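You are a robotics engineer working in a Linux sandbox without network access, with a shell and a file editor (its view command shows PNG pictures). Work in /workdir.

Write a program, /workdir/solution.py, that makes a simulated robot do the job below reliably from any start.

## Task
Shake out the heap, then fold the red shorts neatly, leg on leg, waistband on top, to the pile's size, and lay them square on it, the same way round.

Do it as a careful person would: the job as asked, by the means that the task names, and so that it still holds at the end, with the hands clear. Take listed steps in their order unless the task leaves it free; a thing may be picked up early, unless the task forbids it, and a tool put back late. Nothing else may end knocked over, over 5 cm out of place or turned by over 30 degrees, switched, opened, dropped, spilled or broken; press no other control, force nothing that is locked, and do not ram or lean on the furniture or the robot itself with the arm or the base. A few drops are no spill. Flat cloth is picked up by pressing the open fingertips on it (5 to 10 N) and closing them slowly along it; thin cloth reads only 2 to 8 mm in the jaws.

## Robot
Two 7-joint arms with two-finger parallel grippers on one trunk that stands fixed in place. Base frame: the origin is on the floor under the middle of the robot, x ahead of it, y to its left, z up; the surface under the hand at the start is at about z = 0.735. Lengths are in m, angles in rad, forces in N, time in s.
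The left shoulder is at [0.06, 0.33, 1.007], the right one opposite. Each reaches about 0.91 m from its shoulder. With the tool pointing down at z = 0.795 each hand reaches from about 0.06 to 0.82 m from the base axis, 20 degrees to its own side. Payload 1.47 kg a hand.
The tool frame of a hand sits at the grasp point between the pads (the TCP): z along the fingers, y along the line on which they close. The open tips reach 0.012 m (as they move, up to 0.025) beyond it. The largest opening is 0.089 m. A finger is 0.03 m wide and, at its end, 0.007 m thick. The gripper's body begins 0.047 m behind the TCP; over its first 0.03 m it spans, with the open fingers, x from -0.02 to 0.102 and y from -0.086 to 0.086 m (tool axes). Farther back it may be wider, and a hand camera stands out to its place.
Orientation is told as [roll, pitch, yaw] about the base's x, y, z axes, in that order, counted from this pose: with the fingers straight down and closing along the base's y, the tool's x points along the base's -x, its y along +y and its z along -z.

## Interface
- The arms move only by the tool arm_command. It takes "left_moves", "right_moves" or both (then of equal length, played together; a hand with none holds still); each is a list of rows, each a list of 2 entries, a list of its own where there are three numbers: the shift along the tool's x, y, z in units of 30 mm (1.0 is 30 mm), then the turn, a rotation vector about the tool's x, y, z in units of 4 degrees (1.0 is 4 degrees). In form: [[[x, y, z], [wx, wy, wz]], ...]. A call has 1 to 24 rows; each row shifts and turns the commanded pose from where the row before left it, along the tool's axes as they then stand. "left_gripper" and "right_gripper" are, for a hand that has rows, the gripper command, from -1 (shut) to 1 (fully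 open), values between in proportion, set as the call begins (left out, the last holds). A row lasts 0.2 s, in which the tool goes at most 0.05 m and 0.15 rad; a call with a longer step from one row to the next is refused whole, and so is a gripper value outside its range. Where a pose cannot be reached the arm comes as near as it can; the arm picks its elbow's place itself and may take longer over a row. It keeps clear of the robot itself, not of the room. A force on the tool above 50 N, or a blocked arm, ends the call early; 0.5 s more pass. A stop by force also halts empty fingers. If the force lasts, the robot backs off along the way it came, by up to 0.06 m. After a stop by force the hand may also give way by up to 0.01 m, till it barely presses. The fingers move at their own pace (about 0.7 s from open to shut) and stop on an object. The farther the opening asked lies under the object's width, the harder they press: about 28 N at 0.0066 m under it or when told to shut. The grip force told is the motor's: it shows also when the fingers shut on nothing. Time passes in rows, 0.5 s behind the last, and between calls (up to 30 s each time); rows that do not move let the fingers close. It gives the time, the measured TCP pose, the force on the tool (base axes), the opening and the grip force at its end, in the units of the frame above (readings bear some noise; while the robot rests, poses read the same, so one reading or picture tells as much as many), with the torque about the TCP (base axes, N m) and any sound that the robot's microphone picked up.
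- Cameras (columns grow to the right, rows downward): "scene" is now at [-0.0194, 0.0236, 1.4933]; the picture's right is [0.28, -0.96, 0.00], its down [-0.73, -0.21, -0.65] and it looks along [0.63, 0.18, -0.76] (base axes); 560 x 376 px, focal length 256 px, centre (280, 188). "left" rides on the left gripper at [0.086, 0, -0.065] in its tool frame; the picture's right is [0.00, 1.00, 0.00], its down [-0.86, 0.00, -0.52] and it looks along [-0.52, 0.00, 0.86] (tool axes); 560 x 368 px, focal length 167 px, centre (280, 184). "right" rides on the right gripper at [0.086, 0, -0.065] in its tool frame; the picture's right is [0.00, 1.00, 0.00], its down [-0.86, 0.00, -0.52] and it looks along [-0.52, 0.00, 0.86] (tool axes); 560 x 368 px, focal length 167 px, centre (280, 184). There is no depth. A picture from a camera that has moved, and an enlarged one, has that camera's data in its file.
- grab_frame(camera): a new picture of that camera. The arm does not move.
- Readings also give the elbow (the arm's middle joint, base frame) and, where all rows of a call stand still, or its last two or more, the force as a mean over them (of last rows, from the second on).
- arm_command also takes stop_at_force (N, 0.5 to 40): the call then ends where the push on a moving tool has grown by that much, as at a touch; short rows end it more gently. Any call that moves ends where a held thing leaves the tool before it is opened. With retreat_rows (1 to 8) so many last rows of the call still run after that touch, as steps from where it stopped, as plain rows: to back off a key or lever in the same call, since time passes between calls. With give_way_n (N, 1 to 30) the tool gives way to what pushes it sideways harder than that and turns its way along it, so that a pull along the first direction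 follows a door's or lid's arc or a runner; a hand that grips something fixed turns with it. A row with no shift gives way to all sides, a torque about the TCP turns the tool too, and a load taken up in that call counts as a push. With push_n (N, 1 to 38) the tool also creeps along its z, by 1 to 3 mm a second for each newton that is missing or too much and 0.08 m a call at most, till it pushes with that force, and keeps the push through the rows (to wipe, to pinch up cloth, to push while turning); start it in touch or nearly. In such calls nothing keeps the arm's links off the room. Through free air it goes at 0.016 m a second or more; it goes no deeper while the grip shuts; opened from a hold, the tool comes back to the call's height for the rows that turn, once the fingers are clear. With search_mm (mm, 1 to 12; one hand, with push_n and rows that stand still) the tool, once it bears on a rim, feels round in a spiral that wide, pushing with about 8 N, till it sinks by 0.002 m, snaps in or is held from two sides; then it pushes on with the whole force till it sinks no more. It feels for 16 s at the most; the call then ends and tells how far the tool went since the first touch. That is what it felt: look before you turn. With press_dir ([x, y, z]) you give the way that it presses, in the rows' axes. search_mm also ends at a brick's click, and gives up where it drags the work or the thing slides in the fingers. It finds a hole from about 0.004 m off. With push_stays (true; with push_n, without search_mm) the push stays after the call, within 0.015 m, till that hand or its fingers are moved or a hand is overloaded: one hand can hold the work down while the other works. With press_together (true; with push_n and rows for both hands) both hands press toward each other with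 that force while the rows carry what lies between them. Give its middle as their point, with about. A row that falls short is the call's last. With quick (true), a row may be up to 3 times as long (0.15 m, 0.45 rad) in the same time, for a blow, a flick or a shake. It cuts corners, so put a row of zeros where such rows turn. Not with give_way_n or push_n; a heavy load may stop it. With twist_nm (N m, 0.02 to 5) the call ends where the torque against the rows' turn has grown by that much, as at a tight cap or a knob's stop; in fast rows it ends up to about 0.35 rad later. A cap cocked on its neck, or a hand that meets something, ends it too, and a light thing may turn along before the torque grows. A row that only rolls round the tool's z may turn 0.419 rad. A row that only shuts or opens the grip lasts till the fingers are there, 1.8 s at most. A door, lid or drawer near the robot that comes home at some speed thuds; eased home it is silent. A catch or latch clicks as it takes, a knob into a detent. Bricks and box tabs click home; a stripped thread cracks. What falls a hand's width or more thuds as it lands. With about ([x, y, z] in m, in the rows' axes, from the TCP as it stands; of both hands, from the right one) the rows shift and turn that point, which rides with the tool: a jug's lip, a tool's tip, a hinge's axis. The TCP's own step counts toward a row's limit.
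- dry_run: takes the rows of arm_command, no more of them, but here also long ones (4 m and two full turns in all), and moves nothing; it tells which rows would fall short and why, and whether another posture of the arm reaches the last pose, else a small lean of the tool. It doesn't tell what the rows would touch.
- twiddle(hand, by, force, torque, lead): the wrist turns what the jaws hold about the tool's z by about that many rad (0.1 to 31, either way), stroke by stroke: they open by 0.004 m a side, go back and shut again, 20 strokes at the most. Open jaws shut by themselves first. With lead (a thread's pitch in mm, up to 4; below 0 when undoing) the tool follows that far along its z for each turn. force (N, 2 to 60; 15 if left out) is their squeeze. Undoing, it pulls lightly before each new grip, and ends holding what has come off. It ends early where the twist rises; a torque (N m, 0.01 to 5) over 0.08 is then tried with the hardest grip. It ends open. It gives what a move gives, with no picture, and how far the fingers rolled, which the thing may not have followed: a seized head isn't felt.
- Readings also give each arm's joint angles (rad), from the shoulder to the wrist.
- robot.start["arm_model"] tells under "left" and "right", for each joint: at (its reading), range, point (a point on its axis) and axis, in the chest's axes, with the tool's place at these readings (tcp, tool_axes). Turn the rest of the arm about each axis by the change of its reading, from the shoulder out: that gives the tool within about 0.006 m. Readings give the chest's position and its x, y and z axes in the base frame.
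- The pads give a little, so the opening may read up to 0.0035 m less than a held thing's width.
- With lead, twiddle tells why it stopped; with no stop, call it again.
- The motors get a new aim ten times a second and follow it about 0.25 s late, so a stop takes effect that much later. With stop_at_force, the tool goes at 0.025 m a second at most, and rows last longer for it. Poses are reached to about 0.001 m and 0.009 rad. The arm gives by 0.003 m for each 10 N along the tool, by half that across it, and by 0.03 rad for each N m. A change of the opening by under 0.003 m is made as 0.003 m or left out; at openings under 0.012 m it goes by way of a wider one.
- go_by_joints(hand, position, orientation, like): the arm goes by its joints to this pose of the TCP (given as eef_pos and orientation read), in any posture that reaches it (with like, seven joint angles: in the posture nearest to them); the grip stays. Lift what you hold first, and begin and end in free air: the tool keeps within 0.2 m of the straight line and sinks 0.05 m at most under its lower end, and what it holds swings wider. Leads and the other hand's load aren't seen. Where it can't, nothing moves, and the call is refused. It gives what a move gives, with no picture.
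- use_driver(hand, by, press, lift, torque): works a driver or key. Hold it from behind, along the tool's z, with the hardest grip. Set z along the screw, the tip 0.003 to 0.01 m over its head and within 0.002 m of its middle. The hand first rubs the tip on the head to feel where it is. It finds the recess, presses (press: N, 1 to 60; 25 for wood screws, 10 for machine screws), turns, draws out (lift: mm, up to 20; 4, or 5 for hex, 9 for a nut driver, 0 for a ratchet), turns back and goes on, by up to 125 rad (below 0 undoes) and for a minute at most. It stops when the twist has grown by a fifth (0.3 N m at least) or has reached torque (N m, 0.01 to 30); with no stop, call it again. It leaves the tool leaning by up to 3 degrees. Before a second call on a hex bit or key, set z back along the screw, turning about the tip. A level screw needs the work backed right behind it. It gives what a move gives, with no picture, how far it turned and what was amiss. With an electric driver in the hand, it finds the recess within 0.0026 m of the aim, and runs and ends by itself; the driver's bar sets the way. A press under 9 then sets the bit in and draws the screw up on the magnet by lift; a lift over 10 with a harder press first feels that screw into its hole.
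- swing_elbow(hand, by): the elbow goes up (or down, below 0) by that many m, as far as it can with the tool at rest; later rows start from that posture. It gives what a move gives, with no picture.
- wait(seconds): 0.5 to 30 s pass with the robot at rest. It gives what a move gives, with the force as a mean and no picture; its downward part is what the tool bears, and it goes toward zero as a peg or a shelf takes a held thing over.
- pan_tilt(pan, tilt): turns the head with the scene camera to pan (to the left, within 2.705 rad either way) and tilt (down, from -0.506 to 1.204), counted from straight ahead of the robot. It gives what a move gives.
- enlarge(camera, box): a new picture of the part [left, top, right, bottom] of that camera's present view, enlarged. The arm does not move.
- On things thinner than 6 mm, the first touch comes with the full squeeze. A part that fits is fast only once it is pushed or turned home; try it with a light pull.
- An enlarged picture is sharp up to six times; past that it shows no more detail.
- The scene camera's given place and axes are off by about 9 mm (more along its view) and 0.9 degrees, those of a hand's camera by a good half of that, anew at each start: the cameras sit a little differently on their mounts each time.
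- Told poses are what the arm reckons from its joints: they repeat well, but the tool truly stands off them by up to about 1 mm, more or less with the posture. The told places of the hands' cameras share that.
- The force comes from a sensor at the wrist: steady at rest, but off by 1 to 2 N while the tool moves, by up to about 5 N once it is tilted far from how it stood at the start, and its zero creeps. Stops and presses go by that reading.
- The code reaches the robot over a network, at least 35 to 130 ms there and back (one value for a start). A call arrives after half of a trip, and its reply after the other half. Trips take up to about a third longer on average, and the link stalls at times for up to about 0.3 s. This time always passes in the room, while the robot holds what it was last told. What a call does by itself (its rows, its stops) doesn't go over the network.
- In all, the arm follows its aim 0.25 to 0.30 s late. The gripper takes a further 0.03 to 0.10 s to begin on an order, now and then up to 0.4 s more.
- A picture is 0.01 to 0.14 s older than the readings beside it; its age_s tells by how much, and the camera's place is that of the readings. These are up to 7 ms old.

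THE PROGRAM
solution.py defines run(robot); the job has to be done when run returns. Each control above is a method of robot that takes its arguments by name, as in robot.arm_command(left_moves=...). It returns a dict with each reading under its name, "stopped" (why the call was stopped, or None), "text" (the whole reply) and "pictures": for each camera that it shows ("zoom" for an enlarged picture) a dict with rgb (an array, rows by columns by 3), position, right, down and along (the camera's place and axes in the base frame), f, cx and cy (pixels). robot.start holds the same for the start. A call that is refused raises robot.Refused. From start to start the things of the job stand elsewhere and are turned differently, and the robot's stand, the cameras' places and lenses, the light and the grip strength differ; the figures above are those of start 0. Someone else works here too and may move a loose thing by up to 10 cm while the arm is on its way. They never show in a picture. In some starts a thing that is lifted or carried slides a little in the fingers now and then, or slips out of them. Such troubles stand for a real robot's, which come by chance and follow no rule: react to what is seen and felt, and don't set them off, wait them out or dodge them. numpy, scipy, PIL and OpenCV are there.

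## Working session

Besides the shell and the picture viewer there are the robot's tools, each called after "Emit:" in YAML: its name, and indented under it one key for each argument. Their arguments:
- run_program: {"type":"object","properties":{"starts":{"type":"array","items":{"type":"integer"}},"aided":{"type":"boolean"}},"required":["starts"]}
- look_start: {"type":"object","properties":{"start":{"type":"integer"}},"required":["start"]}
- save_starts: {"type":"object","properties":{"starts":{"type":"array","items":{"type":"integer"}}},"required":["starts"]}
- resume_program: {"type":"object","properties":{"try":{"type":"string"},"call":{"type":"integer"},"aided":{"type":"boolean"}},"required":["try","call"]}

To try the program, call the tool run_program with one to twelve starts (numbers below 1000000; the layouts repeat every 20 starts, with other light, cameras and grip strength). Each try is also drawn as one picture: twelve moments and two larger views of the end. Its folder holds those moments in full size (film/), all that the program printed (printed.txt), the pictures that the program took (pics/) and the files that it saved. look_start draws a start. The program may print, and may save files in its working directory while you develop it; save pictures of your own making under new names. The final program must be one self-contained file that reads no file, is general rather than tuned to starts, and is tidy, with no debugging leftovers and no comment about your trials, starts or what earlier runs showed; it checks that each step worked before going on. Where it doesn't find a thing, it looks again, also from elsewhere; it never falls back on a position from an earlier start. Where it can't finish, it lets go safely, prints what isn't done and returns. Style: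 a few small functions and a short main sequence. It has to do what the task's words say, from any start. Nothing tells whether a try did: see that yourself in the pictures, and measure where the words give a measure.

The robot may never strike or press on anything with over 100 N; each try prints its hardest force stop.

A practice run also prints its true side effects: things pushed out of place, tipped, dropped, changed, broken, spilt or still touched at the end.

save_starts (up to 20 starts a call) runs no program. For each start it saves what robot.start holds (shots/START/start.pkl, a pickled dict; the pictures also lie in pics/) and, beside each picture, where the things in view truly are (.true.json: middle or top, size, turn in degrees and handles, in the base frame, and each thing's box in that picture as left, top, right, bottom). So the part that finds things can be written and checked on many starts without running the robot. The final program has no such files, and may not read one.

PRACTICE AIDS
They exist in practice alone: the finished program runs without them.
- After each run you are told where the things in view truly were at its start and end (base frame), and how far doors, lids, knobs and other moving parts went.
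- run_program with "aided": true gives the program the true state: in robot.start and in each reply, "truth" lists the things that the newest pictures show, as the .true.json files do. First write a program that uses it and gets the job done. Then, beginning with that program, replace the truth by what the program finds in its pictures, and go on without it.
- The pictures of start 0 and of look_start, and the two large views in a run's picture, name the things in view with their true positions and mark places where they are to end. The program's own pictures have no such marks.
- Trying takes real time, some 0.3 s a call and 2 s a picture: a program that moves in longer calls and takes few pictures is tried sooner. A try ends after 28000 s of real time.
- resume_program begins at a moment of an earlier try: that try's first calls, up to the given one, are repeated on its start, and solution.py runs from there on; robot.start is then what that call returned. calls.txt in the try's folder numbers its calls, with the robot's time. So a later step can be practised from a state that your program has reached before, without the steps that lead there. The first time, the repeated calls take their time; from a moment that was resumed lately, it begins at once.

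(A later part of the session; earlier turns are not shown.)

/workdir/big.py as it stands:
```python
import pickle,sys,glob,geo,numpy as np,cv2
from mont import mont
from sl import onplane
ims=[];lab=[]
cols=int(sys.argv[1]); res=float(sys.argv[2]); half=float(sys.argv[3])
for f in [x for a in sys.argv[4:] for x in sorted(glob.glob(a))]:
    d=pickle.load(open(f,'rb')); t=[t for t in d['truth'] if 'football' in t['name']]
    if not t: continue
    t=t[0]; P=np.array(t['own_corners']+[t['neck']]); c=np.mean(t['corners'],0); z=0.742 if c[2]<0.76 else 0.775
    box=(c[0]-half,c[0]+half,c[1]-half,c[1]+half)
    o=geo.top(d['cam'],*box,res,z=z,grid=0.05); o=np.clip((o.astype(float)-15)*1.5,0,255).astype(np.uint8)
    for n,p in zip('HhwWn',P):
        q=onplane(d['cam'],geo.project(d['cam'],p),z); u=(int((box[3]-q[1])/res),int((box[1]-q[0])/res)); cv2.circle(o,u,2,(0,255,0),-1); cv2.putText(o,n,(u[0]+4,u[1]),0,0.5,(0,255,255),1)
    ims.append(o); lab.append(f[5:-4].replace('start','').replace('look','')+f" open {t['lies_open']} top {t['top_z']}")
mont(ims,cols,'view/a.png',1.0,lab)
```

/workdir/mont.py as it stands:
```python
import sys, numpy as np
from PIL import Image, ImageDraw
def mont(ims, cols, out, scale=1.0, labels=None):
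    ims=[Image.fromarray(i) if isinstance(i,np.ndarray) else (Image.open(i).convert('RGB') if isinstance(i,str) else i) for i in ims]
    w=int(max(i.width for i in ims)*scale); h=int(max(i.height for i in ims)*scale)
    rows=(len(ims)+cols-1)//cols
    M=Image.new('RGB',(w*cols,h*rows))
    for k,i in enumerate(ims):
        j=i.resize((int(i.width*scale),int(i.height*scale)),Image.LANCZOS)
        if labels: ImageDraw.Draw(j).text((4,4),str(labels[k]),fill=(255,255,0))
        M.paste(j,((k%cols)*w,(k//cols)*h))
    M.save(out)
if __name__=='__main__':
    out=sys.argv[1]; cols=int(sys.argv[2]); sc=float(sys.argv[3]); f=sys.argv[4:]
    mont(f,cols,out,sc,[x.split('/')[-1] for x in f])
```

View /workdir/view/r3.png

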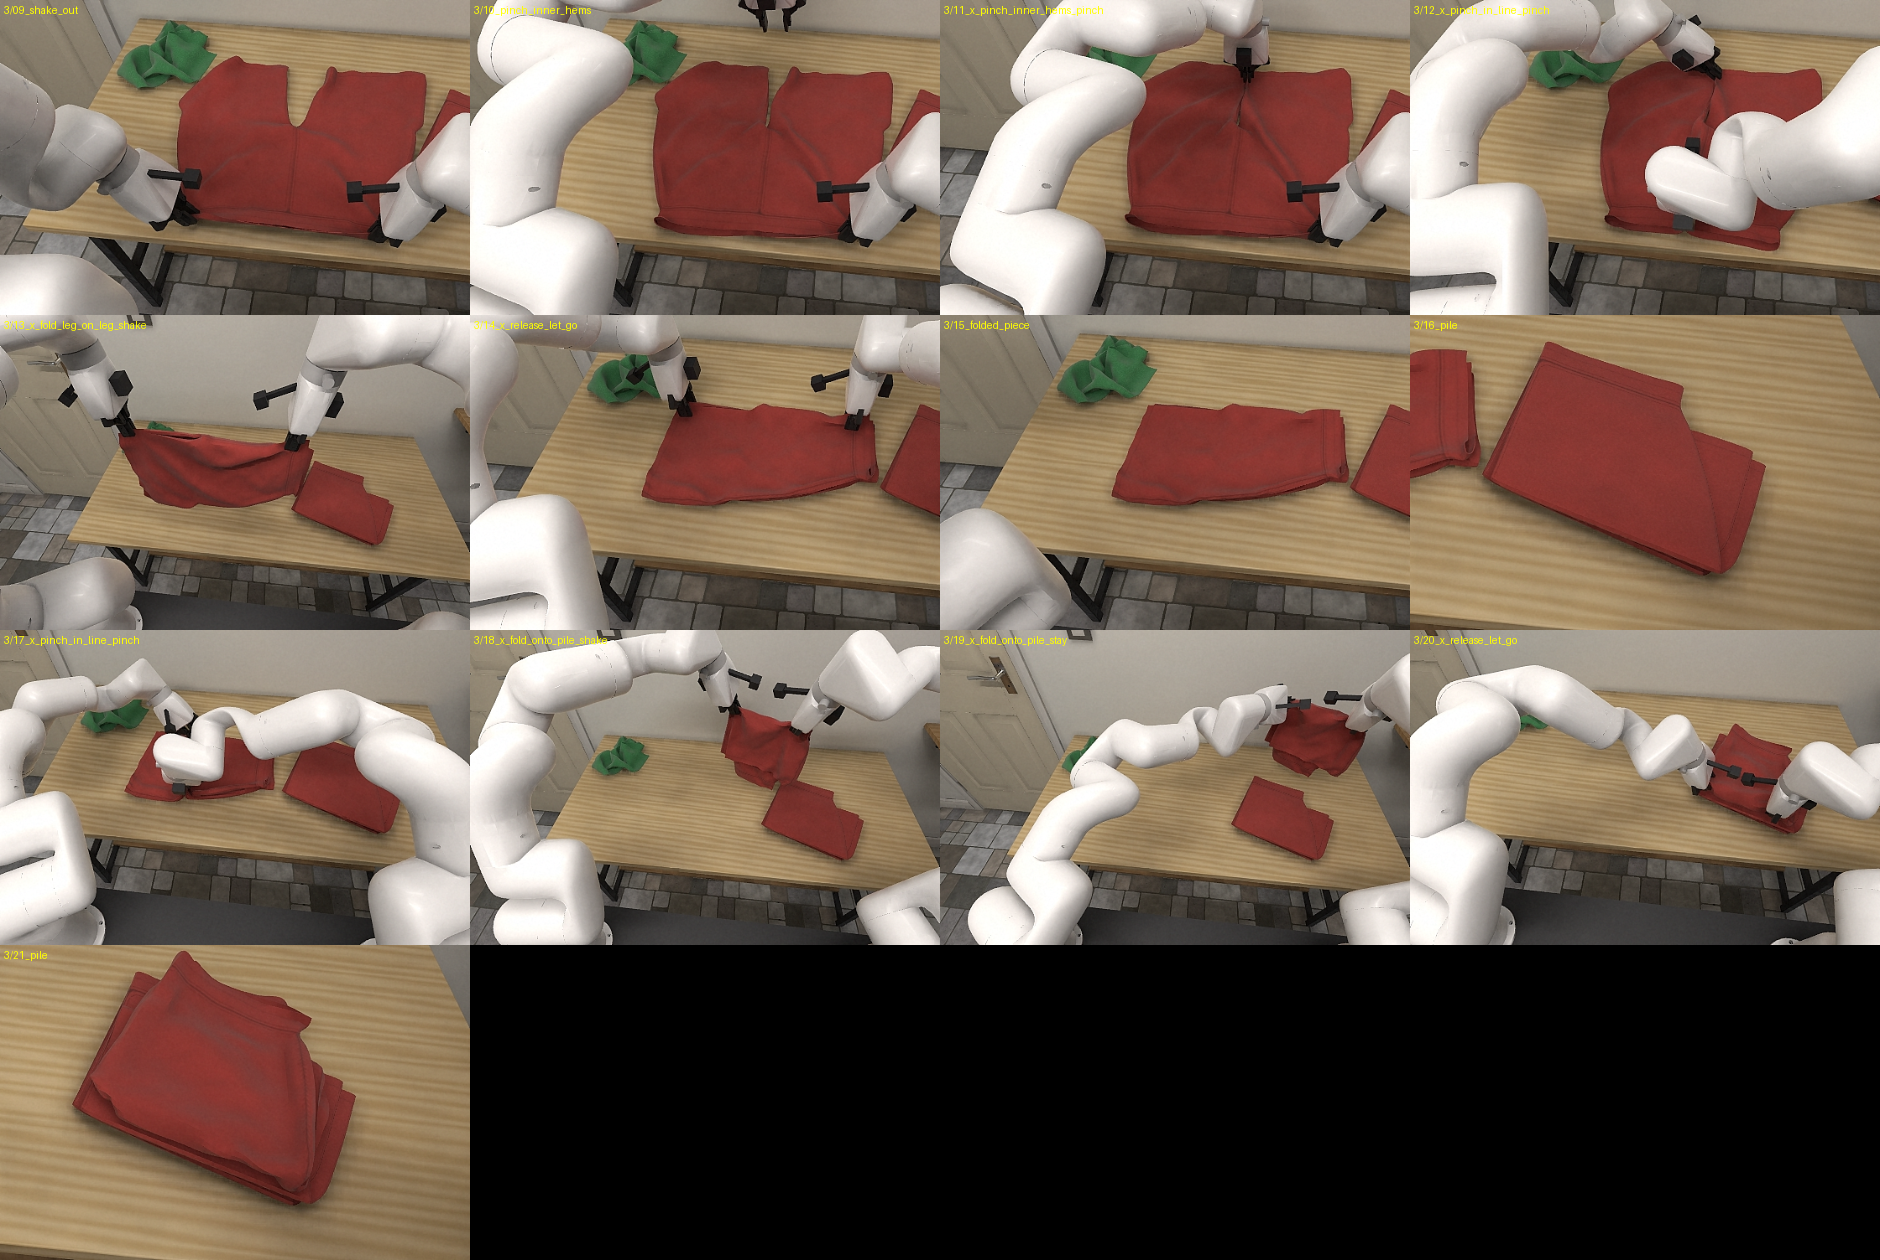

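View /workdir/view/r7.png

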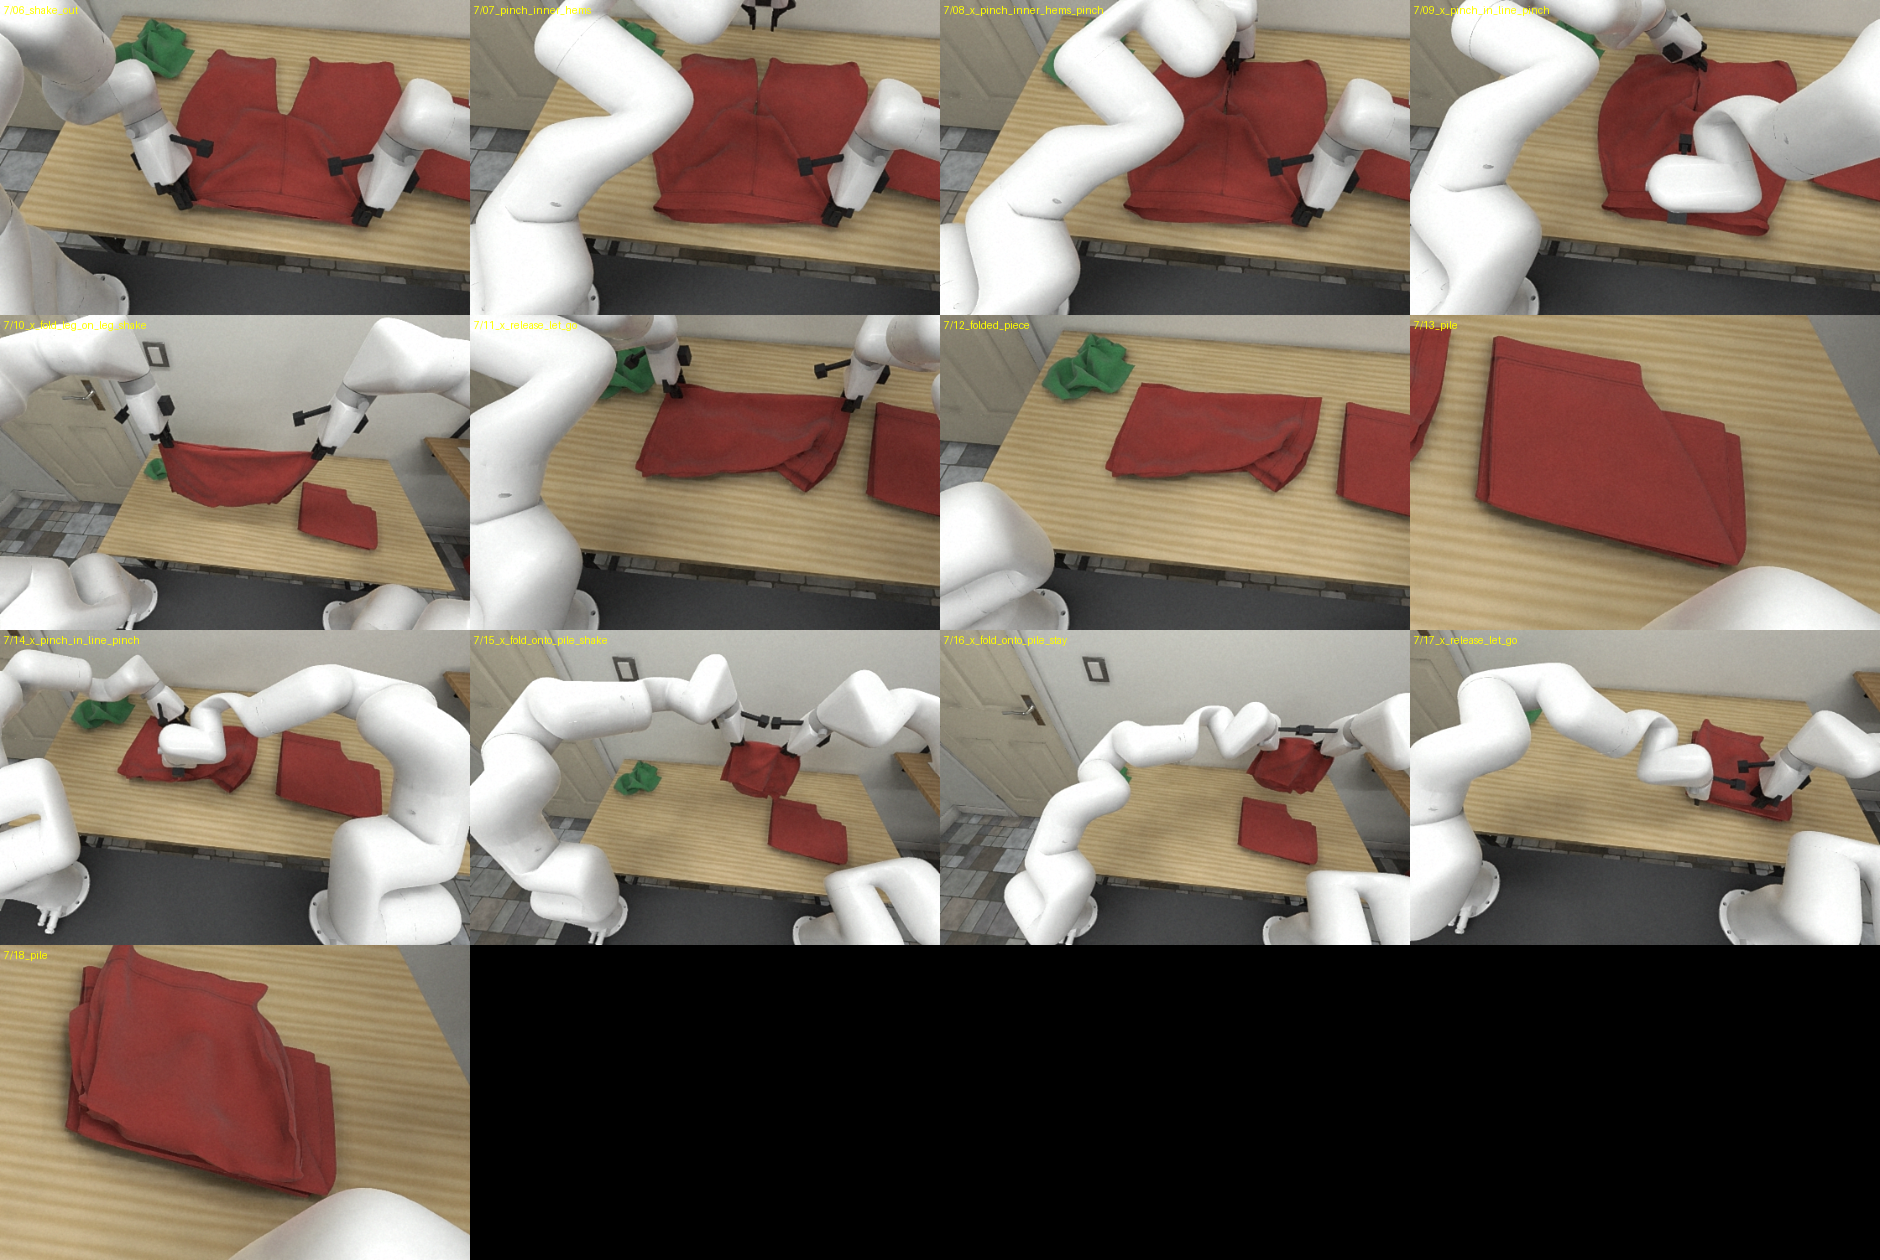

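View /workdir/view/r14.png

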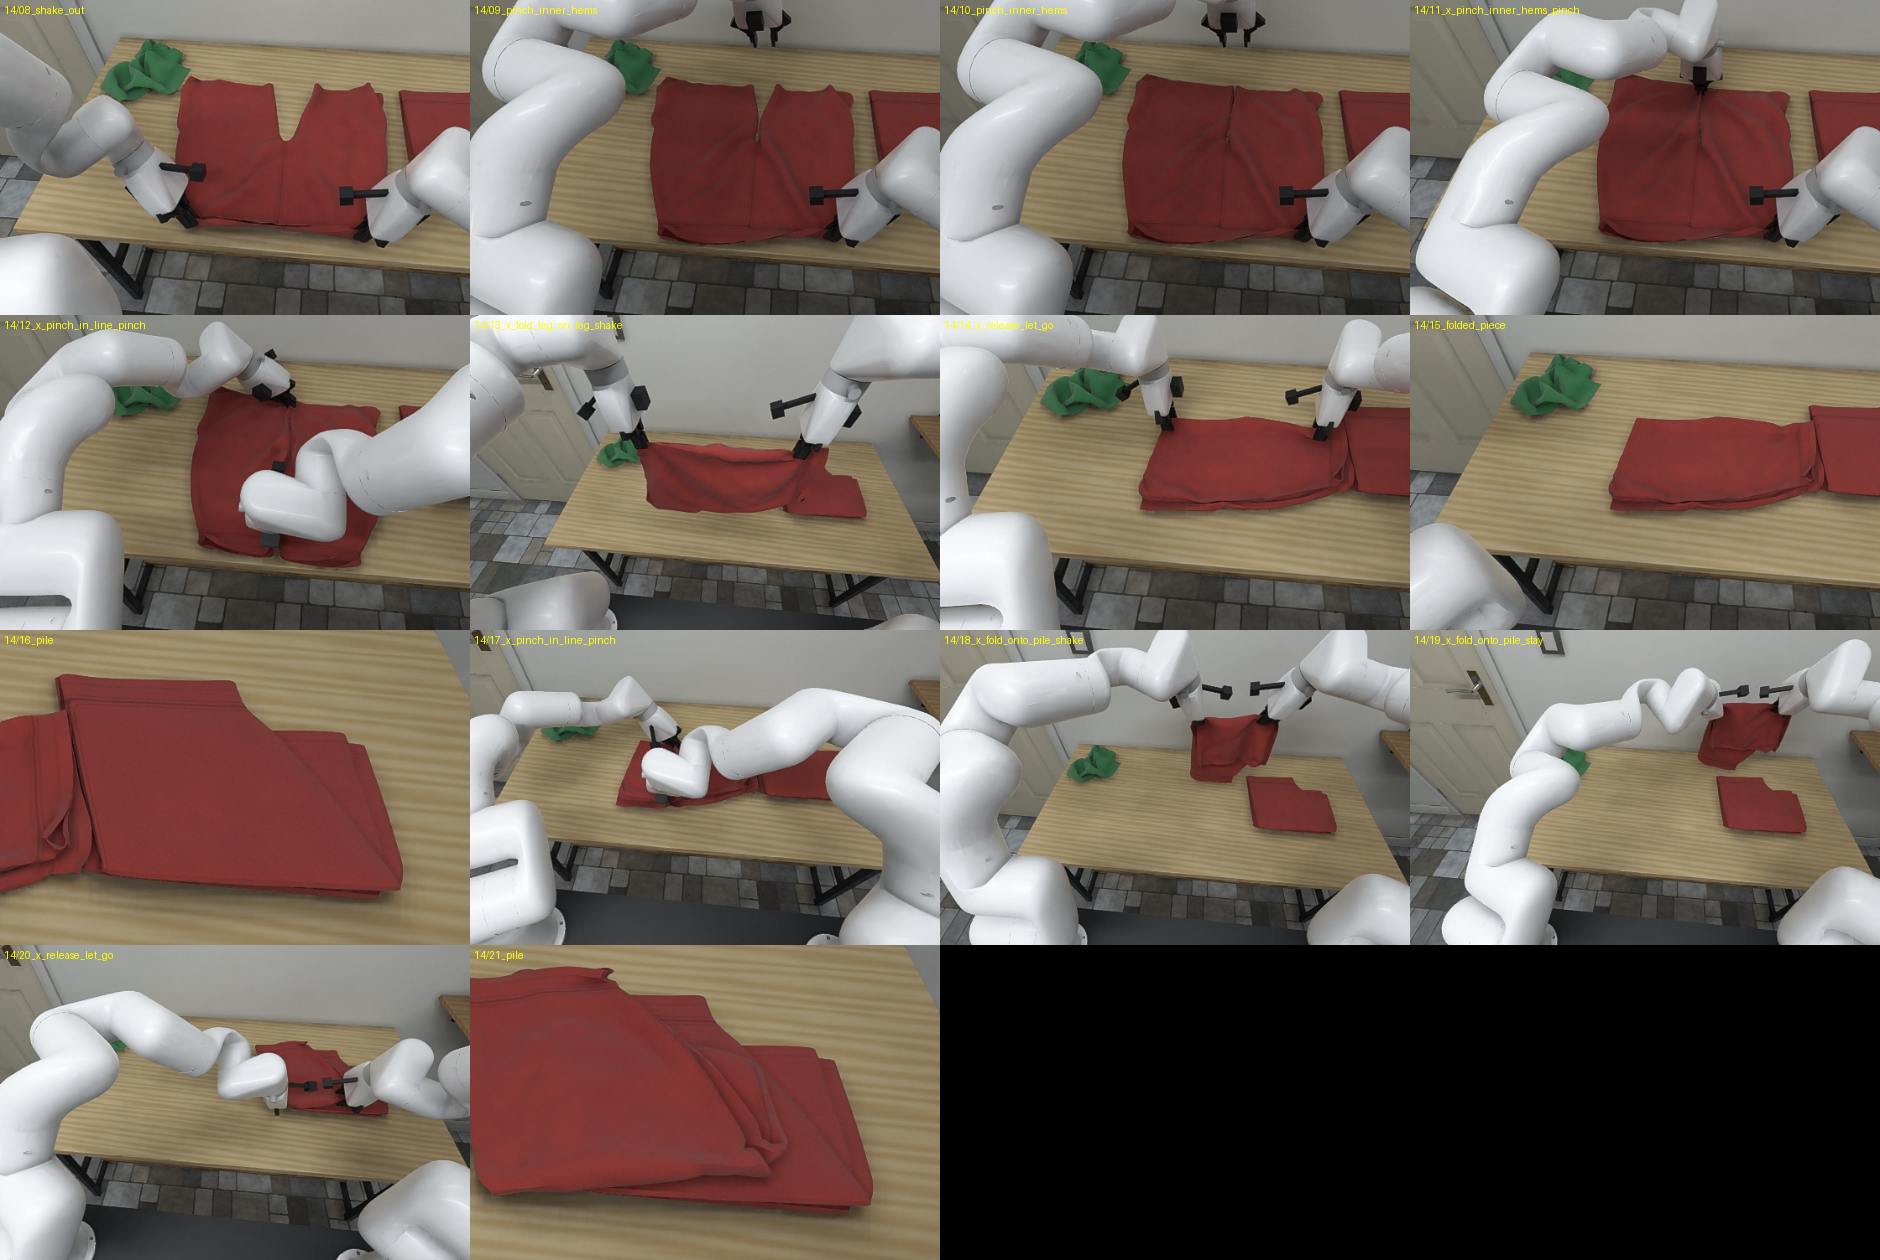

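```bash
cd /workdir && python3 big.py 4 0.0013 0.3 'runs/012_start*/look*folded_piece*' runs/012_start8/look*release* && cp view/a.png view/b.png; python3 big.py 4 0.001 0.235 runs/012_start3/look21* runs/012_start7/look18* runs/012_start14/look21* $(ls runs/012_start6/look*_pile.pkl | tail -1); cp view/a.png view/c.png; python3 sl.py 7 0.68 'runs/012_start1/look*' 'runs/012_start4/look*' 'runs/012_start5/look*'
```

```text
(no output)
```

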